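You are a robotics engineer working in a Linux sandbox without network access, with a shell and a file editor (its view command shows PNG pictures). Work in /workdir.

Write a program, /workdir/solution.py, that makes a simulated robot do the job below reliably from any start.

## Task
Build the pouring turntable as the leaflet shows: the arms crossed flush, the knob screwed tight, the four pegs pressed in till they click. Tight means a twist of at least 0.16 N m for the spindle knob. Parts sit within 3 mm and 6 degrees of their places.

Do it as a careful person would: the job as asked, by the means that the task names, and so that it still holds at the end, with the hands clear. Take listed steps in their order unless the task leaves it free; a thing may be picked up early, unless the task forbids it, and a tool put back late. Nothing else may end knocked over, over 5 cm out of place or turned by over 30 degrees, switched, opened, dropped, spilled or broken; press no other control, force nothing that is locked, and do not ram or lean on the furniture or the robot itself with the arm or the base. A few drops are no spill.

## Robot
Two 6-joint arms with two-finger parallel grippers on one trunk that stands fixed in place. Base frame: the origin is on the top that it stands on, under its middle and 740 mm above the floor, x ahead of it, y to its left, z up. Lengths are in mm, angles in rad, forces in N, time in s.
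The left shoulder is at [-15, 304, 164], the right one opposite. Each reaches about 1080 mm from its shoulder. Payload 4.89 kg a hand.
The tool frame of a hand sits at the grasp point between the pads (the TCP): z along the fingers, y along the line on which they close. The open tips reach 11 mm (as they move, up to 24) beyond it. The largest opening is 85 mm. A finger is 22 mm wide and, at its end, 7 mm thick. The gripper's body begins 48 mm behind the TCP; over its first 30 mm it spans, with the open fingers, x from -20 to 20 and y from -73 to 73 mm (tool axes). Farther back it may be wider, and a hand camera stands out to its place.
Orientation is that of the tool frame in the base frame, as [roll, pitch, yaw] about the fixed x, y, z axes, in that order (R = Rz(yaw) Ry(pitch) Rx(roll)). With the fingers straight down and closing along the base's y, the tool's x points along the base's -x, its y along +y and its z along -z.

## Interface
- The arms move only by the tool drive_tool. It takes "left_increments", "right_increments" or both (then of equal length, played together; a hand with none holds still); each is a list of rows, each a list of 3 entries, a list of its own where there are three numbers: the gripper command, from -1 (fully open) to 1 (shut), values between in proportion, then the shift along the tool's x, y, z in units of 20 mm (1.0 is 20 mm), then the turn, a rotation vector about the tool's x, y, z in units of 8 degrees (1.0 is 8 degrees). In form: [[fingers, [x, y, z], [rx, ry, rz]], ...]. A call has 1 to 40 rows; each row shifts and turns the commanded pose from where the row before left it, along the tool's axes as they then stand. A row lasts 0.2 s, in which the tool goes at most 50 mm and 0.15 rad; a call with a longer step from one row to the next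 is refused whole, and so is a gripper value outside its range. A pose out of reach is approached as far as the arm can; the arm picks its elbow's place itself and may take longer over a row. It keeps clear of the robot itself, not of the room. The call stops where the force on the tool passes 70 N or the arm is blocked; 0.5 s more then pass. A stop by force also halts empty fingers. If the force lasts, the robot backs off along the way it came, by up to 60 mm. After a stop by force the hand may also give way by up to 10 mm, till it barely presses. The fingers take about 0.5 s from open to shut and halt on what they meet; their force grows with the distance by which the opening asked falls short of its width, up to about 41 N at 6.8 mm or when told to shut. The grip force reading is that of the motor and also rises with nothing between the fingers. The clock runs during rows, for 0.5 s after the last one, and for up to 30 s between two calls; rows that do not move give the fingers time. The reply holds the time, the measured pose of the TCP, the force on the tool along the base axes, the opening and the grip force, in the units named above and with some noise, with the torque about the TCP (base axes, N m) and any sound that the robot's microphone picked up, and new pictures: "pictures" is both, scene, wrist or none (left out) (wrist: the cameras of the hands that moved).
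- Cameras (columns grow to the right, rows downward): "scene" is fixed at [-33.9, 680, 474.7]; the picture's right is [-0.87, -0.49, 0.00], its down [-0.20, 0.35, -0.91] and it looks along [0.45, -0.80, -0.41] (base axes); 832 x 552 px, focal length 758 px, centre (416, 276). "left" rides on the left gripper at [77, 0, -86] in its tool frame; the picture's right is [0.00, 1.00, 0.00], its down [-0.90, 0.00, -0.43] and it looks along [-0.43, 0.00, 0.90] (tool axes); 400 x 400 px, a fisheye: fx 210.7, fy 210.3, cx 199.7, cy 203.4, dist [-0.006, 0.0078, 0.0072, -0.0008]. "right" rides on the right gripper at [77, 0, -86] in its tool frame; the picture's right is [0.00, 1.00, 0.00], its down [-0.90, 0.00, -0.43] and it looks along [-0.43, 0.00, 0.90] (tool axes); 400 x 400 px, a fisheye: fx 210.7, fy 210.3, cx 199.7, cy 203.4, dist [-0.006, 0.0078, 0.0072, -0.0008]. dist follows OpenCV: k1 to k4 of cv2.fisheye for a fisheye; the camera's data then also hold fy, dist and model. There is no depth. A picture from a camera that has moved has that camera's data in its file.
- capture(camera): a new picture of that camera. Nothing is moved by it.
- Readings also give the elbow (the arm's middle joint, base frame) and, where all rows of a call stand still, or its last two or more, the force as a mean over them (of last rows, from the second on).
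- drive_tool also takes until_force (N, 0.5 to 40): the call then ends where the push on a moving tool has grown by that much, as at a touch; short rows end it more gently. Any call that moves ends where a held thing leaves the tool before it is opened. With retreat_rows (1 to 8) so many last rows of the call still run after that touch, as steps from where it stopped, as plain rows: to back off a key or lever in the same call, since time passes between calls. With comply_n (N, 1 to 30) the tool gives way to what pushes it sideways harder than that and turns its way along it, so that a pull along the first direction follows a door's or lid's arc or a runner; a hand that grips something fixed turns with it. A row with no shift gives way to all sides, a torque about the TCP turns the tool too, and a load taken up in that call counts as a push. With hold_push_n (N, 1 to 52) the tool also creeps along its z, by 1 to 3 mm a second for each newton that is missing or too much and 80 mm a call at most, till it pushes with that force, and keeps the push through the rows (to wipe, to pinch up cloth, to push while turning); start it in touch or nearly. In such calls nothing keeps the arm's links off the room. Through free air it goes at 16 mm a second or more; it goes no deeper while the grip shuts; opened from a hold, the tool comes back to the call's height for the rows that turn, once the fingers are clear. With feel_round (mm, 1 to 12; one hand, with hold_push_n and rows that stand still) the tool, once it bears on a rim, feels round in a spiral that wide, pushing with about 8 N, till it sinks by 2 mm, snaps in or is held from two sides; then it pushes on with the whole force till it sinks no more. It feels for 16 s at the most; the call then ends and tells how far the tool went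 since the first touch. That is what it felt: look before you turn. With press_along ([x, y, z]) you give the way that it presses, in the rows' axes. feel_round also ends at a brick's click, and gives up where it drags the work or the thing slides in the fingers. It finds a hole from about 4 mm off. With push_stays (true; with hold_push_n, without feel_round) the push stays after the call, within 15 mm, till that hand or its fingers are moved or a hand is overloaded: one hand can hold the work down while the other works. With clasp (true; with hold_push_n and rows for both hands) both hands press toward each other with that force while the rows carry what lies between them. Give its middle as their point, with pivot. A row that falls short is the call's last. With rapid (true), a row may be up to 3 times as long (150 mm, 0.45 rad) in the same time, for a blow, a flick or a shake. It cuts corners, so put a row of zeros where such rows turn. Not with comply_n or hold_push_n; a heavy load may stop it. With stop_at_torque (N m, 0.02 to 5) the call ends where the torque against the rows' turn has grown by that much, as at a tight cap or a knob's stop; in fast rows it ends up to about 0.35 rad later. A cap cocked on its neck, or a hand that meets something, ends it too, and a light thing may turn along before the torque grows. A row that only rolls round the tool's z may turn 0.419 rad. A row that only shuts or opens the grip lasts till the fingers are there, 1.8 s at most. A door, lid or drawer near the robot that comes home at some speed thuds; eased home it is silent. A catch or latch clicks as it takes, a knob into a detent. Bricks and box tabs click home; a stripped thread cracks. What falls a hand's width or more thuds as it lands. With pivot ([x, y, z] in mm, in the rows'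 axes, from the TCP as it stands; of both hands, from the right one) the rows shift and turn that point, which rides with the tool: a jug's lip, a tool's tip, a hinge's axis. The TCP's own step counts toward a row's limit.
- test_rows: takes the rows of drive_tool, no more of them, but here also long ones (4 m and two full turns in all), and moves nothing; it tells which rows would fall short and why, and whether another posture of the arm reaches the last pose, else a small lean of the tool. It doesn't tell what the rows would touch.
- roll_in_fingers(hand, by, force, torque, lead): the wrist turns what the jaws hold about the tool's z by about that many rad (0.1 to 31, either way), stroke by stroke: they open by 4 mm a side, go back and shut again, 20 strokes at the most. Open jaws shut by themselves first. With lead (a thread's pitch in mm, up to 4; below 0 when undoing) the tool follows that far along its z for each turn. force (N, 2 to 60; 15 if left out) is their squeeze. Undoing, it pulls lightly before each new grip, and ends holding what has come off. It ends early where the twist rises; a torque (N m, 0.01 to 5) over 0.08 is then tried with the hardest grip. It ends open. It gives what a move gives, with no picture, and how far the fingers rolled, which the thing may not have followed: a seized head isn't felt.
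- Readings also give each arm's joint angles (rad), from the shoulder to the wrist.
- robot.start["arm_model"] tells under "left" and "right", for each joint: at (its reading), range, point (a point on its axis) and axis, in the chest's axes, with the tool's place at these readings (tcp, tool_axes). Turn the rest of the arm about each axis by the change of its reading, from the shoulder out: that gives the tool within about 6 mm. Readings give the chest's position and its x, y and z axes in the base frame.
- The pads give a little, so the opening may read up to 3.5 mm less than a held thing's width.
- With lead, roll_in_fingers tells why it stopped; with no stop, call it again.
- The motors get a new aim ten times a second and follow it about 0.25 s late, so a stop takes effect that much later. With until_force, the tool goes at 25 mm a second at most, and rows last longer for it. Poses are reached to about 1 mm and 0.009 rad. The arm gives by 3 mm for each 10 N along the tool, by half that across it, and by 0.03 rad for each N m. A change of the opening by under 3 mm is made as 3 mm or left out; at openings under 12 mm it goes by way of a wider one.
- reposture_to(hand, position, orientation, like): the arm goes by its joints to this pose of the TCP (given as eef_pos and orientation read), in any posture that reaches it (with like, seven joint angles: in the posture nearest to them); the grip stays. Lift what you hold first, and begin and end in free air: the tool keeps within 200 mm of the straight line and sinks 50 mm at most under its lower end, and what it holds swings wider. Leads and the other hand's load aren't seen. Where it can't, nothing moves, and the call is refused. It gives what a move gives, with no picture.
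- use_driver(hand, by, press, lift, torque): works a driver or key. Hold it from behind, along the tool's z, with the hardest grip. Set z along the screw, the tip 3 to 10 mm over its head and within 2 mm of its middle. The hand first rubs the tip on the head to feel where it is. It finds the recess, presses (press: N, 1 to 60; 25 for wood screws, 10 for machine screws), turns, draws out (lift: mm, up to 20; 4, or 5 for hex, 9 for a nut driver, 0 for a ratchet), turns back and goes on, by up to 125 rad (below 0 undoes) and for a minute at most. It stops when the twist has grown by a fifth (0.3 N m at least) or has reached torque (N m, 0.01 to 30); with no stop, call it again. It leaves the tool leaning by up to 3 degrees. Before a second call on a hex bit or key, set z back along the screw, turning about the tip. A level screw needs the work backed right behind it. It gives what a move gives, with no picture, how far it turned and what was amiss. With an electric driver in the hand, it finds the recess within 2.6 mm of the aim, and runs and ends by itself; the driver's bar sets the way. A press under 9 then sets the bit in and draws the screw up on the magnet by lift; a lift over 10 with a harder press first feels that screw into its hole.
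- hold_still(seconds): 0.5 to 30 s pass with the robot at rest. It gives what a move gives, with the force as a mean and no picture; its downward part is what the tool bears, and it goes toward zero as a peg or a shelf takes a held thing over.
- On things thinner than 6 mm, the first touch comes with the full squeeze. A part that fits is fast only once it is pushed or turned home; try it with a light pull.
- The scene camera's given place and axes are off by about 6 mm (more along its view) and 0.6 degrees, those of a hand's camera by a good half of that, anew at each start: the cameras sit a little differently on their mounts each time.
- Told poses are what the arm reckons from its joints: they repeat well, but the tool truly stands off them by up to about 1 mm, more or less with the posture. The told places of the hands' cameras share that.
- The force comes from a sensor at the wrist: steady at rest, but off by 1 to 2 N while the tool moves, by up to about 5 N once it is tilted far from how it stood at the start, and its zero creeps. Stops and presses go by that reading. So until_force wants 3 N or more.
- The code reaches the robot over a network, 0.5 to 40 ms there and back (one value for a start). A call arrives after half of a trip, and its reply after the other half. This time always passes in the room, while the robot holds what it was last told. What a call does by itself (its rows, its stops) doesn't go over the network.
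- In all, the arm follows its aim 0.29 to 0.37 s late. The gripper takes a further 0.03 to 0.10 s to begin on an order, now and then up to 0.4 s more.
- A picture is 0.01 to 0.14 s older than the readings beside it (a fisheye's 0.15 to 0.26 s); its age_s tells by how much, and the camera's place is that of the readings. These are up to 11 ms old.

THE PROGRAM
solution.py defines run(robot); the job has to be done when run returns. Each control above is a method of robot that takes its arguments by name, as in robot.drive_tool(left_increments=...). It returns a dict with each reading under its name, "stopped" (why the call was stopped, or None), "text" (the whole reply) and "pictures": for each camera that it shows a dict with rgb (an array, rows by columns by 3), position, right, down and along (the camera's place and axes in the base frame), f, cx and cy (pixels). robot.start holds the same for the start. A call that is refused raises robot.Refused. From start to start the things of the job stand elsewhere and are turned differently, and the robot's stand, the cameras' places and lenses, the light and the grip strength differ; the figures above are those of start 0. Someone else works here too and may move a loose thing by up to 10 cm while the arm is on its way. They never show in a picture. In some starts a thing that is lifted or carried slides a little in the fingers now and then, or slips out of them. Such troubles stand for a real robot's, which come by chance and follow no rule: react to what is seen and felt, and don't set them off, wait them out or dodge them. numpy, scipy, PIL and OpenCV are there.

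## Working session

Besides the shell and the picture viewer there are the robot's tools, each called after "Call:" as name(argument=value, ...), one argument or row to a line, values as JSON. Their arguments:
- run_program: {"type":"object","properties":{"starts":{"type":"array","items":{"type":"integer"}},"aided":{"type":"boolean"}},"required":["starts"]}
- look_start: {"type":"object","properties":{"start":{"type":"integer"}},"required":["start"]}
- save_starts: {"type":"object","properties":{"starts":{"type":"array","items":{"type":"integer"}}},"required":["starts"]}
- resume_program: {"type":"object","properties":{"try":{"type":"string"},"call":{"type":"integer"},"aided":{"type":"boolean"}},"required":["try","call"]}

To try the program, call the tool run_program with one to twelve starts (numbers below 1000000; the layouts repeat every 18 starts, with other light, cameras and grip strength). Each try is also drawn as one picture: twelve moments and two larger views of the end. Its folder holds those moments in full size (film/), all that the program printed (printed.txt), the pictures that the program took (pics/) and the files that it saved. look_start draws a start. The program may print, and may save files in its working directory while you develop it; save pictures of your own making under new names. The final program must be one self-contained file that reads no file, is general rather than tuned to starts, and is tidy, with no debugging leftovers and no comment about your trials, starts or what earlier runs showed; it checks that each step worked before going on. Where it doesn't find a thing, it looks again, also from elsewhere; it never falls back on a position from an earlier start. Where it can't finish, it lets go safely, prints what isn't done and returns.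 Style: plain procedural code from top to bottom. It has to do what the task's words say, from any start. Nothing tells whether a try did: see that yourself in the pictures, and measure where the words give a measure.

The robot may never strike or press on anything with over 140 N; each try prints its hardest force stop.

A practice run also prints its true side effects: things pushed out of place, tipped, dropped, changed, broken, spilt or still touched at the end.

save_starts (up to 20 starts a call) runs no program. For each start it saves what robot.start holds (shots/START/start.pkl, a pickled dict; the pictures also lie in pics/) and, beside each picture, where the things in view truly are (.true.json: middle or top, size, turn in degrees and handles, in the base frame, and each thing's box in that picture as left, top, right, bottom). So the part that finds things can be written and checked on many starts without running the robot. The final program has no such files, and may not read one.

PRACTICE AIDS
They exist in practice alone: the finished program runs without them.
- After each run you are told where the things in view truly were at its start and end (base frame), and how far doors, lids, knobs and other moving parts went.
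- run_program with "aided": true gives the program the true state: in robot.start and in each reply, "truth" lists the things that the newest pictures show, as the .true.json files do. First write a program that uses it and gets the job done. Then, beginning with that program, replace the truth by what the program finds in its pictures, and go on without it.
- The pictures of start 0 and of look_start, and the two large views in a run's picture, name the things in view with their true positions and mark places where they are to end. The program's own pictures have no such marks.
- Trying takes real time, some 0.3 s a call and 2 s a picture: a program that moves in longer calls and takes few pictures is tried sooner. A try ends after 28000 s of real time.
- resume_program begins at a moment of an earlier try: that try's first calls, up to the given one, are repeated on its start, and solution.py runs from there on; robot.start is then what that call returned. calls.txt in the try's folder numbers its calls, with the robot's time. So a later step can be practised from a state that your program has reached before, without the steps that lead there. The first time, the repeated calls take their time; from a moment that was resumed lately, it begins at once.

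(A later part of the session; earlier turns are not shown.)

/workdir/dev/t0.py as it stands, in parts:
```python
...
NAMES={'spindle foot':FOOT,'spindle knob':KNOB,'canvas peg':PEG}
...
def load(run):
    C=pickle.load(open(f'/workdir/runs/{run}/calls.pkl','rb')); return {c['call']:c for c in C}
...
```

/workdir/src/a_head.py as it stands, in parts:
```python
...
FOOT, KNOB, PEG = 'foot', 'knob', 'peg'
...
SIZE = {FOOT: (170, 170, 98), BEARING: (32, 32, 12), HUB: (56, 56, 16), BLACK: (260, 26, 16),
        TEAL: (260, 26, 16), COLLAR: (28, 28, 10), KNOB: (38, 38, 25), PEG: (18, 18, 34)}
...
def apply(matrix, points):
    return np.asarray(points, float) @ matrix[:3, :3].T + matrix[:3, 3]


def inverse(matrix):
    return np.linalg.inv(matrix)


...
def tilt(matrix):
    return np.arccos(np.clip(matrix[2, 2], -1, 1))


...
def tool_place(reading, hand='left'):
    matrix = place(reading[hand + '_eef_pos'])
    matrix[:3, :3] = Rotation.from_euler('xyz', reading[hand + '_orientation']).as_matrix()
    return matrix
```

Call:
run_program(
  starts=[19,20,21,23,24,25,26,27,29,30,31,32],
  aided=true,
)

```text
start 19: the program ran to its end; ended at 532 s after 212 calls; force stops 0; side effects: none; picture: runs/014_start19/film.png
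truly, at the start (base frame, mm): spindle foot middle [305.0, 100.0, 49.0], turned 12.0 degrees; ball bearing middle [239.0, -173.0, 10.0], turned 92.0 degrees; hub disc middle [248.0, -273.0, 12.0], turned 92.0 degrees; nylon collar middle [314.0, -171.0, 9.0], turned 92.0 degrees; black arm middle [310.0, 365.0, 12.0], turned 171.0 degrees; teal arm middle [300.0, 296.0, 12.0], turned 171.0 degrees; spindle knob middle [328.0, -270.0, 17.0], turned 92.0 degrees; canvas peg middle [389.0, -148.0, 24.0], turned 92.0 degrees; canvas peg middle [390.0, -198.0, 24.0], turned 92.0 degrees; canvas peg middle [392.0, -248.0, 24.0], turned 92.0 degrees; canvas peg middle [393.0, -298.0, 24.0], turned 92.0 degrees; turntable leaflet middle [594.0, 77.0, 133.0], turned -89.0 degrees; turntable parts tray middle [316.0, -226.0, 9.0], turned -88.0 degrees; turntable arms tray middle [305.0, 331.0, 6.0], turned -99.0 degrees
truly, at the end (base frame, mm): spindle foot middle [305.0, 101.0, 49.0], turned 12.0 degrees; hub disc middle [305.0, 101.0, 54.0], turned 120.0 degrees; nylon collar middle [305.0, 101.0, 83.0], turned 113.0 degrees; black arm middle [305.0, 101.0, 70.0], turned -179.0 degrees; teal arm middle [304.0, 101.0, 70.0], turned 91.0 degrees; spindle knob middle [305.0, 101.0, 101.0], turned 2.0 degrees; canvas peg middle [417.0, 103.0, 84.0], turned -177.0 degrees; canvas peg middle [306.0, -12.0, 84.0], turned 93.0 degrees; canvas peg middle [193.0, 100.0, 84.0], turned 3.0 degrees; canvas peg middle [303.0, 213.0, 85.0], turned -80.0 degrees; turntable leaflet middle [594.0, 77.0, 133.0], turned -89.0 degrees; turntable parts tray middle [316.0, -226.0, 9.0], turned -88.0 degrees; turntable arms tray middle [305.0, 331.0, 6.0], turned -99.0 degrees
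left [] clock 532.0 calls 212 pics 61

start 20: the program ran to its end; ended at 148 s after 58 calls; force stops 0; side effects: spin bearing is still touched; picture: runs/014_start20/film.png
truly, at the start (base frame, mm): spindle foot middle [303.0, 29.0, 49.0], turned -121.0 degrees; ball bearing middle [203.0, -259.0, 10.0], turned 106.0 degrees; hub disc middle [235.0, -353.0, 12.0], turned 106.0 degrees; nylon collar middle [276.0, -238.0, 9.0], turned 106.0 degrees; black arm middle [328.0, 343.0, 12.0], turned -176.0 degrees; teal arm middle [333.0, 274.0, 12.0], turned -176.0 degrees; spindle knob middle [312.0, -332.0, 17.0], turned 106.0 degrees; canvas peg middle [342.0, -199.0, 24.0], turned 106.0 degrees; canvas peg middle [356.0, -247.0, 24.0], turned 106.0 degrees; canvas peg middle [369.0, -295.0, 24.0], turned 106.0 degrees; canvas peg middle [383.0, -343.0, 24.0], turned 106.0 degrees; turntable leaflet middle [571.0, -21.0, 133.0], turned -88.0 degrees; turntable parts tray middle [290.0, -291.0, 9.0], turned -74.0 degrees; turntable arms tray middle [331.0, 309.0, 6.0], turned -86.0 degrees; clock parts tray middle [517.0, -235.0, 648.0], turned -90.0 degrees; dial tray middle [517.0, 35.0, 665.0], turned -90.0 degrees
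truly, at the end (base frame, mm): spindle foot middle [303.0, 28.0, 49.0], turned -121.0 degrees; ball bearing middle [330.0, 0.0, 215.0], turned -157.0 degrees; hub disc middle [235.0, -353.0, 12.0], turned 106.0 degrees; nylon collar middle [276.0, -238.0, 9.0], turned 106.0 degrees; black arm middle [328.0, 343.0, 12.0], turned -176.0 degrees; teal arm middle [333.0, 274.0, 12.0], turned -176.0 degrees; spindle knob middle [312.0, -332.0, 17.0], turned 106.0 degrees; canvas peg middle [342.0, -199.0, 24.0], turned 106.0 degrees; canvas peg middle [356.0, -247.0, 24.0], turned 106.0 degrees; canvas peg middle [369.0, -295.0, 24.0], turned 106.0 degrees; canvas peg middle [383.0, -343.0, 24.0], turned 106.0 degrees; turntable leaflet middle [571.0, -21.0, 133.0], turned -88.0 degrees; turntable parts tray middle [290.0, -291.0, 9.0], turned -74.0 degrees; turntable arms tray middle [331.0, 309.0, 6.0], turned -86.0 degrees; clock movement middle [404.0, 35.0, 671.0], turned -90.0 degrees
Not finished: the ball bearing doesn't go down to its seat. Still to fit: ball bearing, hub disc, black arm, teal arm, nylon collar, knob, peg, peg, peg, peg.
left ['ball bearing', 'hub disc', 'black arm', 'teal arm', 'nylon collar', 'knob', 'peg', 'peg', 'peg', 'peg'] clock 147.7 calls 58 pics 25

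start 21: the program ran to its end; ended at 575 s after 240 calls; force stops 0; side effects: none; picture: runs/014_start21/film.png
truly, at the start (base frame, mm): spindle foot middle [334.0, 1.0, 49.0], turned 102.0 degrees; ball bearing middle [219.0, -233.0, 10.0], turned 98.0 degrees; hub disc middle [238.0, -332.0, 12.0], turned 98.0 degrees; nylon collar middle [293.0, -223.0, 9.0], turned 98.0 degrees; black arm middle [314.0, 307.0, 12.0], turned -179.0 degrees; teal arm middle [315.0, 237.0, 12.0], turned -179.0 degrees; spindle knob middle [317.0, -320.0, 17.0], turned 98.0 degrees; canvas peg middle [364.0, -192.0, 24.0], turned 98.0 degrees; canvas peg middle [372.0, -241.0, 24.0], turned 98.0 degrees; canvas peg middle [379.0, -291.0, 24.0], turned 98.0 degrees; canvas peg middle [386.0, -340.0, 24.0], turned 98.0 degrees; turntable leaflet middle [580.0, 52.0, 133.0], turned -89.0 degrees; turntable parts tray middle [301.0, -277.0, 9.0], turned -82.0 degrees; turntable arms tray middle [314.0, 272.0, 6.0], turned -89.0 degrees
truly, at the end (base frame, mm): spindle foot middle [334.0, 2.0, 49.0], turned 102.0 degrees; ball bearing middle [334.0, 2.0, 40.0], turned 99.0 degrees; hub disc middle [334.0, 2.0, 54.0], turned 124.0 degrees; nylon collar middle [334.0, 1.0, 83.0], turned 110.0 degrees; black arm middle [334.0, 2.0, 70.0], turned -179.0 degrees; teal arm middle [334.0, 2.0, 70.0], turned 92.0 degrees; spindle knob middle [334.0, 2.0, 101.0], turned 0.0 degrees; canvas peg middle [337.0, -111.0, 84.0], turned 99.0 degrees; canvas peg middle [222.0, -1.0, 84.0], turned 10.0 degrees; canvas peg middle [447.0, 5.0, 85.0], turned -170.0 degrees; canvas peg middle [331.0, 114.0, 85.0], turned -79.0 degrees; turntable leaflet middle [580.0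, 52.0, 133.0], turned -89.0 degrees; turntable arms tray middle [314.0, 272.0, 6.0], turned -89.0 degrees; turntable parts tray middle [301.0, -277.0, 9.0], turned -82.0 degrees
left [] clock 575.2 calls 240 pics 70

start 23: the program ran to its end; ended at 646 s after 244 calls; force stops 0; side effects: none; picture: runs/014_start23/film.png
truly, at the start (base frame, mm): spindle foot middle [264.0, 54.0, 49.0], turned 91.0 degrees; ball bearing middle [212.0, -247.0, 10.0], turned 104.0 degrees; hub disc middle [241.0, -342.0, 12.0], turned 104.0 degrees; nylon collar middle [284.0, -228.0, 9.0], turned 104.0 degrees; black arm middle [333.0, 338.0, 12.0], turned 174.0 degrees; teal arm middle [325.0, 268.0, 12.0], turned 174.0 degrees; spindle knob middle [319.0, -323.0, 17.0], turned 104.0 degrees; canvas peg middle [352.0, -190.0, 24.0], turned 104.0 degrees; canvas peg middle [365.0, -239.0, 24.0], turned 104.0 degrees; canvas peg middle [377.0, -287.0, 24.0], turned 104.0 degrees; canvas peg middle [389.0, -336.0, 24.0], turned 104.0 degrees; turntable leaflet middle [591.0, -31.0, 133.0], turned -88.0 degrees; turntable parts tray middle [298.0, -281.0, 9.0], turned -76.0 degrees
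truly, at the end (base frame, mm): spindle foot middle [264.0, 54.0, 49.0], turned 91.0 degrees; ball bearing middle [263.0, 55.0, 40.0], turned 102.0 degrees; hub disc middle [264.0, 55.0, 54.0], turned 109.0 degrees; nylon collar middle [263.0, 54.0, 83.0], turned 113.0 degrees; black arm middle [264.0, 54.0, 70.0], turned -180.0 degrees; teal arm middle [263.0, 54.0, 70.0], turned 90.0 degrees; spindle knob middle [264.0, 54.0, 101.0], turned 158.0 degrees; canvas peg middle [376.0, 55.0, 84.0], turned -165.0 degrees; canvas peg middle [263.0, 167.0, 85.0], turned -78.0 degrees; canvas peg middle [151.0, 54.0, 84.0], turned 15.0 degrees; canvas peg middle [264.0, -59.0, 85.0], turned 101.0 degrees; turntable leaflet middle [591.0, -31.0, 133.0], turned -88.0 degrees; turntable parts tray middle [298.0, -281.0, 9.0], turned -76.0 degrees; turntable arms tray middle [329.0, 303.0, 6.0], turned -96.0 degrees
left [] clock 646.4 calls 244 pics 69

start 24: the program ran to its end; ended at 285 s after 115 calls; force stops 0; side effects: spin low is still touched; picture: runs/014_start24/film.png
truly, at the start (base frame, mm): spindle foot middle [284.0, 13.0, 49.0], turned -23.0 degrees; ball bearing middle [231.0, -241.0, 10.0], turned 103.0 degrees; hub disc middle [259.0, -337.0, 12.0], turned 103.0 degrees; nylon collar middle [304.0, -224.0, 9.0], turned 103.0 degrees; black arm middle [274.0, 274.0, 12.0], turned -178.0 degrees; teal arm middle [277.0, 205.0, 12.0], turned -178.0 degrees; spindle knob middle [336.0, -319.0, 17.0], turned 103.0 degrees; canvas peg middle [373.0, -188.0, 24.0], turned 103.0 degrees; canvas peg middle [384.0, -237.0, 24.0], turned 103.0 degrees; canvas peg middle [395.0, -285.0, 24.0], turned 103.0 degrees; canvas peg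 middle [407.0, -334.0, 24.0], turned 103.0 degrees; turntable leaflet middle [586.0, 46.0, 133.0], turned -90.0 degrees; turntable parts tray middle [317.0, -278.0, 9.0], turned -77.0 degrees; turntable arms tray middle [275.0, 239.0, 6.0], turned -88.0 degrees
truly, at the end (base frame, mm): spindle foot middle [284.0, 13.0, 49.0], turned -23.0 degrees; ball bearing middle [284.0, 13.0, 40.0], turned 113.0 degrees; hub disc middle [284.0, 13.0, 54.0], turned 89.0 degrees; nylon collar middle [304.0, -224.0, 9.0], turned 103.0 degrees; black arm middle [315.0, 0.0, 229.0], turned 180.0 degrees; teal arm middle [277.0, 205.0, 12.0], turned -178.0 degrees; spindle knob middle [336.0, -319.0, 17.0], turned 103.0 degrees; canvas peg middle [373.0, -188.0, 24.0], turned 103.0 degrees; canvas peg middle [384.0, -237.0, 24.0], turned 103.0 degrees; canvas peg middle [395.0, -285.0, 24.0], turned 103.0 degrees; canvas peg middle [407.0, -334.0, 24.0], turned 103.0 degrees; turntable leaflet middle [586.0, 46.0, 133.0], turned -90.0 degrees; turntable arms tray middle [275.0, 239.0, 6.0], turned -88.0 degrees; turntable parts tray middle [317.0, -278.0, 9.0], turned -77.0 degrees
Not finished: the black arm doesn't go down to its seat. Still to fit: black arm, teal arm, nylon collar, knob, peg, peg, peg, peg.
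left ['black arm', 'teal arm', 'nylon collar', 'knob', 'peg', 'peg', 'peg', 'peg'] clock 284.5 calls 115 pics 44

start 25: the program ran to its end; ended at 536 s after 208 calls; force stops 0; side effects: none; picture: runs/014_start25/film.png
truly, at the start (base frame, mm): spindle foot middle [242.0, 58.0, 49.0], turned -122.0 degrees; ball bearing middle [228.0, -211.0, 10.0], turned 91.0 degrees; hub disc middle [235.0, -311.0, 12.0], turned 91.0 degrees; nylon collar middle [303.0, -210.0, 9.0], turned 91.0 degrees; black arm middle [318.0, 328.0, 12.0], turned -176.0 degrees; teal arm middle [323.0, 258.0, 12.0], turned -176.0 degrees; spindle knob middle [315.0, -310.0, 17.0], turned 91.0 degrees; canvas peg middle [378.0, -188.0, 24.0], turned 91.0 degrees; canvas peg middle [379.0, -238.0, 24.0], turned 91.0 degrees; canvas peg middle [380.0, -288.0, 24.0], turned 91.0 degrees; canvas peg middle [381.0, -338.0, 24.0], turned 91.0 degrees; turntable leaflet middle [594.0, 22.0, 133.0], turned -90.0 degrees; turntable parts tray middle [304.0, -265.0, 9.0], turned -89.0 degrees; turntable arms tray middle [321.0, 293.0, 6.0], turned -86.0 degrees
truly, at the end (base frame, mm): spindle foot middle [242.0, 59.0, 49.0], turned -122.0 degrees; ball bearing middle [241.0, 59.0, 40.0], turned 90.0 degrees; hub disc middle [242.0, 59.0, 54.0], turned 118.0 degrees; nylon collar middle [242.0, 58.0, 83.0], turned 92.0 degrees; black arm middle [242.0, 59.0, 70.0], turned -179.0 degrees; teal arm middle [242.0, 59.0, 70.0], turned 91.0 degrees; spindle knob middle [242.0, 59.0, 101.0], turned 145.0 degrees; canvas peg middle [240.0, 171.0, 84.0], turned -87.0 degrees; canvas peg middle [130.0, 57.0, 85.0], turned 3.0 degrees; canvas peg middle [355.0,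 61.0, 85.0], turned -178.0 degrees; canvas peg middle [244.0, -54.0, 84.0], turned 92.0 degrees; turntable leaflet middle [594.0, 22.0, 133.0], turned -90.0 degrees; turntable parts tray middle [305.0, -265.0, 9.0], turned -89.0 degrees; turntable arms tray middle [321.0, 293.0, 6.0], turned -86.0 degrees
left [] clock 535.6 calls 208 pics 59

start 26: the program ran to its end; ended at 555 s after 224 calls; force stops 0; side effects: none; picture: runs/014_start26/film.png
truly, at the start (base frame, mm): spindle foot middle [239.0, 12.0, 49.0], turned 144.0 degrees; ball bearing middle [200.0, -208.0, 10.0], turned 95.0 degrees; hub disc middle [214.0, -307.0, 12.0], turned 95.0 degrees; nylon collar middle [274.0, -201.0, 9.0], turned 95.0 degrees; black arm middle [327.0, 368.0, 12.0], turned 177.0 degrees; teal arm middle [322.0, 299.0, 12.0], turned 177.0 degrees; spindle knob middle [294.0, -300.0, 17.0], turned 95.0 degrees; canvas peg middle [347.0, -174.0, 24.0], turned 95.0 degrees; canvas peg middle [352.0, -224.0, 24.0], turned 95.0 degrees; canvas peg middle [357.0, -274.0, 24.0], turned 95.0 degrees; canvas peg middle [361.0, -324.0, 24.0], turned 95.0 degrees; turntable leaflet middle [542.0, -6.0, 133.0], turned -92.0 degrees; turntable arms tray middle [325.0, 334.0, 6.0], turned -93.0 degrees
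truly, at the end (base frame, mm): spindle foot middle [238.0, 12.0, 49.0], turned 144.0 degrees; hub disc middle [239.0, 13.0, 54.0], turned 125.0 degrees; black arm middle [239.0, 13.0, 70.0], turned -180.0 degrees; teal arm middle [239.0, 12.0, 70.0], turned 90.0 degrees; spindle knob middle [238.0, 12.0, 101.0], turned -11.0 degrees; canvas peg middle [238.0, 125.0, 85.0], turned -84.0 degrees; canvas peg middle [351.0, 13.0, 84.0], turned -174.0 degrees; canvas peg middle [126.0, 12.0, 84.0], turned 6.0 degrees; canvas peg middle [239.0, -100.0, 84.0], turned 96.0 degrees; turntable leaflet middle [542.0, -6.0, 133.0], turned -92.0 degrees; turntable parts tray middle [280.0, -256.0, 9.0], turned -85.0 degrees; turntable arms tray middle [325.0, 334.0, 6.0], turned -93.0 degrees
left [] clock 555.4 calls 224 pics 61

start 27: the program ran to its end; ended at 567 s after 222 calls; force stops 0; side effects: none; picture: runs/014_start27/film.png
truly, at the start (base frame, mm): spindle foot middle [273.0, 5.0, 49.0], turned -160.0 degrees; ball bearing middle [211.0, -197.0, 10.0], turned 90.0 degrees; hub disc middle [216.0, -297.0, 12.0], turned 90.0 degrees; nylon collar middle [286.0, -197.0, 9.0], turned 90.0 degrees; black arm middle [273.0, 270.0, 12.0], turned -178.0 degrees; teal arm middle [276.0, 200.0, 12.0], turned -178.0 degrees; spindle knob middle [296.0, -297.0, 17.0], turned 90.0 degrees; canvas peg middle [361.0, -177.0, 24.0], turned 90.0 degrees; canvas peg middle [361.0, -227.0, 24.0], turned 90.0 degrees; canvas peg middle [361.0, -277.0, 24.0], turned 90.0 degrees; canvas peg middle [361.0, -327.0, 24.0], turned 90.0 degrees; turntable leaflet middle [576.0, 40.0, 133.0], turned -95.0 degrees; turntable parts tray middle [286.0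, -252.0, 9.0], turned -90.0 degrees; turntable arms tray middle [275.0, 235.0, 6.0], turned -88.0 degrees
truly, at the end (base frame, mm): spindle foot middle [272.0, 5.0, 49.0], turned -160.0 degrees; hub disc middle [272.0, 6.0, 54.0], turned 91.0 degrees; nylon collar middle [272.0, 5.0, 83.0], turned 90.0 degrees; black arm middle [273.0, 6.0, 70.0], turned -175.0 degrees; teal arm middle [273.0, 5.0, 70.0], turned 95.0 degrees; spindle knob middle [272.0, 5.0, 101.0], turned 144.0 degrees; canvas peg middle [385.0, 15.0, 85.0], turned -175.0 degrees; canvas peg middle [263.0, 117.0, 84.0], turned -86.0 degrees; canvas peg middle [161.0, -4.0, 84.0], turned 5.0 degrees; canvas peg middle [282.0, -107.0, 84.0], turned 96.0 degrees; turntable leaflet middle [576.0, 40.0, 133.0], turned -95.0 degrees; turntable arms tray middle [275.0, 235.0, 6.0], turned -88.0 degrees; turntable parts tray middle [286.0, -252.0, 9.0], turned -90.0 degrees
left [] clock 566.8 calls 222 pics 63

start 29: the program ran to its end; ended at 585 s after 226 calls; force stops 0; side effects: none; picture: runs/014_start29/film.png
truly, at the start (base frame, mm): spindle foot middle [285.0, -21.0, 49.0], turned -1.0 degrees; ball bearing middle [196.0, -235.0, 10.0], turned 95.0 degrees; hub disc middle [209.0, -334.0, 12.0], turned 95.0 degrees; nylon collar middle [270.0, -228.0, 9.0], turned 95.0 degrees; black arm middle [327.0, 320.0, 12.0], turned 172.0 degrees; teal arm middle [317.0, 251.0, 12.0], turned 172.0 degrees; spindle knob middle [289.0, -327.0, 17.0], turned 95.0 degrees; canvas peg middle [343.0, -202.0, 24.0], turned 95.0 degrees; canvas peg middle [348.0, -252.0, 24.0], turned 95.0 degrees; canvas peg middle [352.0, -302.0, 24.0], turned 95.0 degrees; canvas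 peg middle [356.0, -352.0, 24.0], turned 95.0 degrees; turntable leaflet middle [599.0, 15.0, 133.0], turned -90.0 degrees; turntable parts tray middle [275.0, -283.0, 9.0], turned -85.0 degrees
truly, at the end (base frame, mm): spindle foot middle [240.0, -64.0, 49.0], turned 1.0 degrees; ball bearing middle [240.0, -64.0, 40.0], turned 95.0 degrees; hub disc middle [240.0, -63.0, 54.0], turned 125.0 degrees; nylon collar middle [240.0, -64.0, 83.0], turned 107.0 degrees; black arm middle [241.0, -64.0, 70.0], turned -179.0 degrees; teal arm middle [241.0, -64.0, 70.0], turned 91.0 degrees; spindle knob middle [240.0, -64.0, 101.0], turned 149.0 degrees; canvas peg middle [239.0, 48.0, 84.0], turned -83.0 degrees; canvas peg middle [128.0, -65.0, 84.0], turned 6.0 degrees; canvas peg middle [353.0, -62.0, 85.0], turned -172.0 degrees; canvas peg middle [242.0, -177.0, 84.0], turned 96.0 degrees; turntable leaflet middle [599.0, 15.0, 133.0], turned -90.0 degrees; turntable parts tray middle [275.0, -283.0, 9.0], turned -85.0 degrees; turntable arms tray middle [322.0, 286.0, 6.0], turned -98.0 degrees
left [] clock 584.5 calls 226 pics 69

start 30: the program ran to its end; ended at 598 s after 228 calls; force stops 0; side effects: none; picture: runs/014_start30/film.png
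truly, at the start (base frame, mm): spindle foot middle [295.0, -68.0, 49.0], turned -17.0 degrees; ball bearing middle [197.0, -250.0, 10.0], turned 90.0 degrees; hub disc middle [202.0, -350.0, 12.0], turned 90.0 degrees; nylon collar middle [272.0, -250.0, 9.0], turned 90.0 degrees; black arm middle [313.0, 288.0, 12.0], turned 170.0 degrees; teal arm middle [302.0, 219.0, 12.0], turned 170.0 degrees; spindle knob middle [282.0, -350.0, 17.0], turned 90.0 degrees; canvas peg middle [346.0, -229.0, 24.0], turned 90.0 degrees; canvas peg middle [347.0, -279.0, 24.0], turned 90.0 degrees; canvas peg middle [347.0, -329.0, 24.0], turned 90.0 degrees; canvas peg middle [347.0, -379.0, 24.0], turned 90.0 degrees; turntable leaflet middle [585.0, -95.0, 133.0], turned -94.0 degrees; turntable parts tray middle [272.0, -305.0, 9.0], turned -90.0 degrees; turntable arms tray middle [307.0, 253.0, 6.0], turned -100.0 degrees
truly, at the end (base frame, mm): spindle foot middle [354.0, -8.0, 49.0], turned -15.0 degrees; ball bearing middle [354.0, -8.0, 40.0], turned 90.0 degrees; hub disc middle [354.0, -8.0, 54.0], turned 120.0 degrees; nylon collar middle [354.0, -8.0, 83.0], turned 88.0 degrees; black arm middle [355.0, -8.0, 70.0], turned -178.0 degrees; teal arm middle [354.0, -8.0, 70.0], turned 92.0 degrees; spindle knob middle [354.0, -8.0, 101.0], turned 160.0 degrees; canvas peg middle [351.0, 104.0, 84.0], turned -88.0 degrees; canvas peg middle [242.0, -11.0, 84.0], turned 2.0 degrees; canvas peg middle [467.0, -4.0, 85.0], turned -168.0 degrees; canvas peg middle [358.0, -121.0, 84.0], turned 92.0 degrees; turntable leaflet middle [585.0, -95.0, 133.0], turned -94.0 degrees; turntable arms tray middle [307.0, 253.0, 6.0], turned -100.0 degrees; turntable parts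 tray middle [272.0, -305.0, 9.0], turned -90.0 degrees
left [] clock 597.5 calls 228 pics 69

start 31: the program ran to its end; ended at 243 s after 104 calls; force stops 0; side effects: spin low is still touched; picture: runs/014_start31/film.png
truly, at the start (base frame, mm): spindle foot middle [316.0, -13.0, 49.0], turned -147.0 degrees; ball bearing middle [218.0, -252.0, 10.0], turned 103.0 degrees; hub disc middle [246.0, -348.0, 12.0], turned 103.0 degrees; nylon collar middle [291.0, -235.0, 9.0], turned 103.0 degrees; black arm middle [324.0, 306.0, 12.0], turned 170.0 degrees; teal arm middle [311.0, 237.0, 12.0], turned 170.0 degrees; spindle knob middle [324.0, -330.0, 17.0], turned 103.0 degrees; canvas peg middle [359.0, -198.0, 24.0], turned 103.0 degrees; canvas peg middle [370.0, -247.0, 24.0], turned 103.0 degrees; canvas peg middle [382.0, -295.0, 24.0], turned 103.0 degrees; canvas peg middle [394.0, -344.0, 24.0], turned 103.0 degrees; turntable leaflet middle [598.0, 8.0, 133.0], turned -89.0 degrees; turntable parts tray middle [303.0, -288.0, 9.0], turned -77.0 degrees; turntable arms tray middle [317.0, 271.0, 6.0], turned -100.0 degrees
truly, at the end (base frame, mm): spindle foot middle [396.0, -13.0, 49.0], turned -151.0 degrees; ball bearing middle [395.0, -13.0, 40.0], turned 111.0 degrees; hub disc middle [396.0, -13.0, 54.0], turned 113.0 degrees; nylon collar middle [291.0, -235.0, 9.0], turned 103.0 degrees; black arm middle [299.0, -1.0, 219.0], turned -180.0 degrees; teal arm middle [311.0, 237.0, 12.0], turned 170.0 degrees; spindle knob middle [324.0, -330.0, 17.0], turned 103.0 degrees; canvas peg middle [359.0, -198.0, 24.0], turned 103.0 degrees; canvas peg middle [370.0, -247.0, 24.0], turned 103.0 degrees; canvas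 peg middle [382.0, -295.0, 24.0], turned 103.0 degrees; canvas peg middle [394.0, -344.0, 24.0], turned 103.0 degrees; turntable leaflet middle [598.0, 8.0, 133.0], turned -89.0 degrees; turntable arms tray middle [317.0, 271.0, 6.0], turned -100.0 degrees; turntable parts tray middle [303.0, -288.0, 9.0], turned -77.0 degrees
Not finished: the black arm doesn't go down to its seat. Still to fit: black arm, teal arm, nylon collar, knob, peg, peg, peg, peg.
left ['black arm', 'teal arm', 'nylon collar', 'knob', 'peg', 'peg', 'peg', 'peg'] clock 242.8 calls 104 pics 48

start 32: the program ran to its end; ended at 243 s after 103 calls; force stops 0; side effects: none; picture: runs/014_start32/film.png
truly, at the start (base frame, mm): spindle foot middle [324.0, 39.0, 49.0], turned 108.0 degrees; ball bearing middle [203.0, -194.0, 10.0], turned 97.0 degrees; hub disc middle [220.0, -292.0, 12.0], turned 97.0 degrees; nylon collar middle [277.0, -185.0, 9.0], turned 97.0 degrees; black arm middle [317.0, 332.0, 12.0], turned -180.0 degrees; teal arm middle [317.0, 262.0, 12.0], turned -180.0 degrees; spindle knob middle [299.0, -283.0, 17.0], turned 97.0 degrees; canvas peg middle [349.0, -156.0, 24.0], turned 97.0 degrees; canvas peg middle [355.0, -206.0, 24.0], turned 97.0 degrees; canvas peg middle [361.0, -255.0, 24.0], turned 97.0 degrees; canvas peg middle [367.0, -305.0, 24.0], turned 97.0 degrees; turntable leaflet middle [571.0, -62.0, 133.0], turned -87.0 degrees; turntable parts tray middle [284.0, -239.0, 9.0], turned -83.0 degrees; turntable arms tray middle [317.0, 297.0, 6.0], turned -90.0 degrees
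truly, at the end (base frame, mm): spindle foot middle [324.0, 39.0, 49.0], turned 108.0 degrees; ball bearing middle [324.0, 39.0, 40.0], turned 113.0 degrees; hub disc middle [324.0, 39.0, 54.0], turned 127.0 degrees; nylon collar middle [277.0, -185.0, 9.0], turned 97.0 degrees; black arm middle [318.0, 303.0, 12.0], turned -180.0 degrees; teal arm middle [317.0, 262.0, 12.0], turned -180.0 degrees; spindle knob middle [299.0, -283.0, 17.0], turned 97.0 degrees; canvas peg middle [349.0, -156.0, 24.0], turned 97.0 degrees; canvas peg middle [355.0, -206.0, 24.0], turned 97.0 degrees; canvas peg middle [361.0, -255.0, 24.0], turned 97.0 degrees; canvas peg middle [367.0, -305.0, 24.0], turned 97.0 degrees; turntable leaflet middle [571.0, -62.0, 133.0], turned -87.0 degrees; turntable parts tray middle [284.0, -239.0, 9.0], turned -83.0 degrees; turntable arms tray middle [317.0, 297.0, 6.0], turned -90.0 degrees
Not finished: the black arm can't be picked up. Still to fit: black arm, teal arm, nylon collar, knob, peg, peg, peg, peg.
left ['black arm', 'teal arm', 'nylon collar', 'knob', 'peg', 'peg', 'peg', 'peg'] clock 242.6 calls 103 pics 55
```

```bash
cd /workdir; cat > dev/ev.py <<'E'
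exec(open('/workdir/dev/t0.py').read())
import os
for run in sorted(glob.glob('/workdir/runs/'+sys.argv[1]+'*')):
    run=os.path.basename(run); C=load(run); print('=====',run)
    last={}; ref=None
    for k,c in C.items():
        if 'thud' in c.get('text',''): print(k,'THUD',c['todo'][:1])
        if 'left_eef_pos' not in c: continue
        T=tool_place(c); n=c['todo'][0] if c['todo'] else None
        if 'leaves' in (c['stopped'] or '') or 'left the' in (c['stopped'] or '') or 'slip' in (c['stopped'] or ''): print(k,c['stopped'][:100])
        gripped=n and abs(c['left_finger_gap']-SIZE[n][1]+1)<3
        if not gripped: ref=None
        for t in c.get('truth') or []:
            m=NAMES.get(t['name'],t['name']); p=np.array(t['centre'])
            if 'png' not in c: continue
            if m==n and gripped and np.linalg.norm(p-T[:3,3])<50:
                h=apply(inverse(T),p)
                if ref is not None and (np.linalg.norm(h-ref[0])>1.8 or abs(t['tilt']-ref[1])>1.5): print(k,'slide',m,ref[0].round(1),'->',h.round(1),'tilt',ref[1],t['tilt'],'tooltilt %.0f'%(180-np.degrees(tilt(T))),'gap',c['left_finger_gap'])
                ref=(h,t['tilt']); last.pop(m,None)
            elif m in SIZE and m!=PEG:
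                if m in last and np.linalg.norm(p-last[m][1])>8 and p[2]<50: print(k,'moved',m,last[m][1],'->',p,'since',last[m][0],'doing',n)
                last[m]=(k,p)
E
python3 dev/ev.py 013; python3 dev/ev.py 014
```

```text
===== 013_start18
21 stopped in row 3 (left hand): the held thing left the tool; the commanded pose is now the measured o
===== 013_start22
===== 013_start28
===== 014_start19
28 moved hub disc [ 248. -273.   12.] -> [ 245. -218.   12.] since 22 doing hub disc
29 moved hub disc [ 245. -218.   12.] -> [ 245. -187.   12.] since 28 doing hub disc
===== 014_start20
26 slide ball bearing [ 0.3  0.2 20.5] -> [-0.1 -0.3 23.6] tilt 0 0 tooltilt 0 gap 29.7
===== 014_start21
48 stopped in row 3 (left hand): the held thing left the tool; the commanded pose is now the measured o
78 slide teal arm [31.5  0.2 18.9] -> [31.7  0.2 22.8] tilt 0 3 tooltilt 0 gap 25.9
98 moved nylon collar [ 293. -223.    9.] -> [ 226. -217.    9.] since 87 doing nylon collar
===== 014_start23
54 slide black arm [32.8  0.3 18.1] -> [33.3 -0.1 20.2] tilt 0 2 tooltilt 1 gap 26.1
224 slide peg [ 0.  -0.4 23. ] -> [ 0.6 -0.2 26.7] tilt 0 0 tooltilt 0 gap 17.6
===== 014_start24
21 slide ball bearing [ 0.9  0.3 20.2] -> [ 0.8 -0.1 23.3] tilt 0 0 tooltilt 0 gap 29.6
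47 moved hub disc [ 259. -337.   12.] -> [ 271. -281.   12.] since 38 doing hub disc
83 slide black arm [18.  -0.1 17.8] -> [16.8 -0.  15.1] tilt 0 9 tooltilt 0 gap 25.9
91 slide black arm [16.9  0.3 15.3] -> [16.5  0.3 13.1] tilt 9 18 tooltilt 1 gap 25.9
99 slide black arm [16.7 -0.2 12.9] -> [16.2 -0.5 11.7] tilt 17 22 tooltilt 0 gap 25.9
107 slide black arm [16.   0.3 12. ] -> [15.5  0.1 11. ] tilt 22 25 tooltilt 0 gap 25.9
115 slide black arm [15.9  0.2 11. ] -> [14.6 -0.5 10.6] tilt 25 30 tooltilt 0 gap 25.9
===== 014_start25
===== 014_start26
===== 014_start27
28 moved hub disc [ 216. -297.   12.] -> [ 211. -234.   12.] since 22 doing hub disc
===== 014_start29
4 moved foot [285. -21.  49.] -> [240. -64.  49.] since 3 doing ball bearing
58 slide black arm [32.2 -0.  18.1] -> [32.5 -0.  20.7] tilt 0 2 tooltilt 0 gap 26.0
74 slide teal arm [31.8  0.6 18. ] -> [32.   0.4 20.7] tilt 0 3 tooltilt 0 gap 26.0
===== 014_start30
4 moved foot [295. -68.  49.] -> [355.  -9.  49.] since 3 doing ball bearing
180 slide peg [ 0.6  0.1 23.2] -> [ 0.2 -0.9 25.3] tilt 0 0 tooltilt 0 gap 17.6
===== 014_start31
4 moved foot [316. -13.  49.] -> [396. -13.  49.] since 3 doing ball bearing
64 slide black arm [31.1  0.4 17.9] -> [31.4  0.4 21.2] tilt 0 3 tooltilt 1 gap 25.9
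===== 014_start32
43 moved black arm [317. 332.  12.] -> [318. 303.  12.] since 41 doing black arm
```

```bash
cd /workdir; cut -c1-190 runs/014_start20/log.txt | sed -n '/>> pick_up \[ball/,$p' | grep -v -E "spot_parts|find_part|test_rows|see_held" | head -75
```

```text
>> pick_up [ball bearing]
    #13 drive [22, 'wrist'] t41 [289.6, -299.9, 200.5] y-90.0 F[-0.1, -0.1, -0.1] gap85.2
  == choose_yaw [ball bearing, <202.6,-258.7,10.0 h0.0 t0.0>, []] -> -1.57
  #15 drive [8, 'wrist'] t45 [202.8, -258.4, 75.2] y-90.0 F[-0.4, 0.2, 0.6] gap56.4
       truth ball bearing [203.0, -259.0, 10.0] yaw 106.0 tilt 0 in tool [-0.5  0.4 65.2]
     fit ball bearing [<203.1,-259.0,10.0 h0.0 t0.0>, 0.97]
  #16 drive [1] t46 [202.7, -259.0, 64.6] y-90.0 F[-0.1, 0.1, 0.2] gap56.4
  #17 drive [4, 8] t48 [203.5, -258.9, 30.1] y-90.0 F[0.2, -0.1, 0.3] gap56.4
  #18 drive [2, 'wrist'] t49 [203.5, -258.9, 30.2] y-90.0 F[-0.1, -0.2, 0.3] gap56.4
       truth ball bearing [203.0, -259.0, 10.0] yaw 106.0 tilt 0 in tool [-0.2 -0.4 20.2]
     fit ball bearing [<203.3,-258.7,10.0 h0.0 t0.0>, 0.93]
  #19 drive [4, 'wrist'] t50 [203.5, -259.0, 30.6] y-90.0 F[0.0, 0.6, 2.8] gap29.7
       truth ball bearing [203.0, -259.0, 10.0] yaw 113.0 tilt 0 in tool [-0.1 -0.4 20.6]
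     fit ball bearing [<203.4,-259.0,10.0 h0.0 t0.0>, 0.95]
  #20 drive [3] t52 [203.4, -259.1, 50.3] y-90.0 F[0.0, -0.3, -0.8] gap29.7
<< pick_up  -> <-0.1,-0.1,20.6 h-180.0 t179.5>
>> thread_on [ball bearing, <-0.1,-0.1,20.6 h-180.0 t179.5>, -1.57]
  >> hover_over_spindle [ball bearing, <-0.1,-0.1,20.6 h-180.0 t179.5>, -1.57]
    #21 drive [14, 'wrist'] t55 [303.8, 28.6, 148.9] y-90.0 F[-0.2, 0.1, -0.2] gap29.7
         truth ball bearing [304.0, 29.0, 129.0] yaw 113.0 tilt 0 in tool [ 0.3  0.3 19.9]
         fit ball bearing [<303.7,28.8,128.3 h-90.0 t0.0>, 0.89]
    == see_foot [view] -> True
    #22 drive [3, 'wrist'] t56 [302.9, 28.6, 128.5] y-90.0 F[-0.2, 0.0, -0.3] gap29.7
         truth ball bearing [303.0, 29.0, 108.0] yaw 113.0 tilt 0 in tool [ 0.3  0.2 20.5]
         fit ball bearing [<302.8,28.7,107.9 h-90.0 t0.0>, 0.90]
  << hover_over_spindle  -> [<-0.0,-0.1,20.6 h-180.0 t179.5>, -1.57]
  #23 drive [2] t57 [303.6, 28.5, 126.2] y-90.0 F[0.0, 0.0, -0.1] gap29.7
    #24 drive [28, 4] t63 [303.6, 28.3, 64.0] y-90.0 F[-0.7, 0.1, 0.5] gap29.7 stopped in row 27 (left hand): the force on the tool changed by as much as was asked; the commanded 
  == lower [<-0.0,-0.1,20.6 h-180.0 t179.5>, 36, 4] -> 43.40
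  #25 drive [12] t66 [303.3, 29.0, 148.5] y-90.0 F[-0.3, 0.0, -1.0] gap29.7
  >> hover_over_spindle [ball bearing, <-0.0,-0.1,20.6 h-180.0 t179.5>, -1.57]
    #26 drive [3, 'wrist'] t68 [303.4, 28.9, 149.6] y-90.0 F[-0.2, -0.3, -1.2] gap29.7
         truth ball bearing [303.0, 29.0, 126.0] yaw 113.0 tilt 0 in tool [-0.1 -0.3 23.6]
         fit ball bearing [<303.2,31.2,129.0 h-90.0 t0.0>, 0.74]
    == see_foot [view] -> True
    #27 drive [3, 'wrist'] t69 [303.3, 26.6, 129.0] y-90.0 F[-0.2, -0.1, -0.1] gap29.7
         truth ball bearing [303.0, 27.0, 105.0] yaw 113.0 tilt 0 in tool [ 0.2 -0.2 24. ]
         fit ball bearing [<303.2,28.9,108.4 h-90.0 t0.0>, 0.79]
  << hover_over_spindle  -> [<2.1,-0.0,20.6 h-180.0 t179.5>, -1.57]
  #28 drive [2] t70 [303.1, 25.6, 126.1] y-90.0 F[0.0, 0.0, -0.3] gap29.7
    #29 drive [28, 4] t71 [302.8, 25.7, 118.9] y-90.0 F[0.0, -0.1, 0.9] gap29.7 stopped in row 5 
  == lower [<2.1,-0.0,20.6 h-180.0 t179.5>, 36, 4] -> 98.30
    #30 drive [25, 7] t73 [302.8, 25.7, 118.8] y-90.0 F[0.0, -0.3, 0.7] gap29.7 stopped in row 3 
  == lower [<2.1,-0.0,20.6 h-180.0 t179.5>, 36, 7] -> 98.20
  #31 drive [3, 6, 3] t82 [303.0, 28.2, 64.0] y-90.1 F[-0.5, 0.1, 0.8] gap29.7 the left tool went since the first touch: [0.1, 2.2, -54.7] stopped in row 3 (left hand): it sank and bears aga
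    #32 drive [3, 4] t83 [303.0, 28.2, 64.0] y-90.1 F[-0.3, 0.0, 0.9] gap29.7 stopped in row 2 
  == lower [<2.1,-0.0,20.6 h-180.0 t179.5>, 36, 4] -> 43.40
  #33 drive [12] t86 [302.9, 28.3, 148.9] y-90.1 F[0.1, -0.3, -0.7] gap29.7
  >> hover_over_spindle [ball bearing, <2.1,-0.0,20.6 h-180.0 t179.5>, -1.57]
    #34 drive [3, 'wrist'] t87 [304.0, 26.4, 149.5] y-90.1 F[-0.1, 0.0, -0.8] gap29.7
         truth ball bearing [304.0, 27.0, 126.0] yaw 113.0 tilt 0 in tool [ 0.4  0.1 23.5]
         fit ball bearing [<303.9,28.7,128.9 h-90.1 t0.2>, 0.77]
    == see_foot [view] -> True
    #35 drive [3, 'wrist'] t89 [302.9, 26.6, 128.8] y-90.1 F[-0.3, -0.5, -0.2] gap29.7
         truth ball bearing [303.0, 27.0, 105.0] yaw 113.0 tilt 0 in tool [ 0.2  0.2 23.8]
         fit ball bearing [<302.8,28.9,108.2 h-90.1 t0.1>, 0.77]
  << hover_over_spindle  -> [<2.1,-0.1,20.6 h-180.0 t179.5>, -1.57]
  #36 drive [2] t90 [302.7, 26.8, 126.6] y-89.6 F[-0.1, -0.3, -0.3] gap29.7
    #37 drive [28, 4] t91 [303.4, 26.5, 118.7] y-89.6 F[-0.1, -0.2, 0.6] gap29.7 stopped in row 5 
  == lower [<2.1,-0.1,20.6 h-180.0 t179.5>, 36, 4] -> 98.09
    #38 drive [25, 7] t92 [303.4, 26.5, 118.7] y-89.6 F[0.3, -0.6, 0.7] gap29.7 stopped in row 3 
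  == lower [<2.1,-0.1,20.6 h-180.0 t179.5>, 36, 7] -> 98.08
  #39 drive [3, 6, 3] t102 [303.4, 28.5, 63.8] y-89.6 F[-0.2, 0.0, 0.9] gap29.7 the left tool went since the first touch: [-0.2, 2.0, -54.7] stopped in row 3 (left hand): it sank and bears a
    #40 drive [3, 4] t103 [303.4, 28.5, 63.8] y-89.6 F[0.0, 0.0, 0.8] gap29.7 stopped in row 2 
  == lower [<2.1,-0.1,20.6 h-180.0 t179.5>, 36, 4] -> 43.18
  #41 drive [12] t106 [303.7, 28.8, 148.8] y-89.6 F[0.1, -0.5, -1.0] gap29.7
  >> hover_over_spindle [ball bearing, <2.1,-0.1,20.6 h-180.0 t179.5>, -1.57]
    #42 drive [3, 'wrist'] t108 [302.8, 26.5, 149.7] y-90.1 F[0.1, 0.1, -1.2] gap29.7
         truth ball bearing [303.0, 27.0, 126.0] yaw 113.0 tilt 1 in tool [ 0.3  0.2 23.7]
         fit ball bearing [<302.7,28.7,129.1 h-90.1 t0.2>, 0.74]
    == see_foot [view] -> True
    #43 drive [3, 'wrist'] t109 [303.1, 26.5, 127.7] y-90.1 F[-0.2, -0.3, -0.3] gap29.7
         truth ball bearing [303.0, 27.0, 104.0] yaw 113.0 tilt 1 in tool [ 0.3  0.1 23.7]
         fit ball bearing [<302.9,28.6,107.1 h-90.1 t0.3>, 0.75]
  << hover_over_spindle  -> [<2.0,-0.1,20.6 h180.0 t179.5>, -1.57]
```

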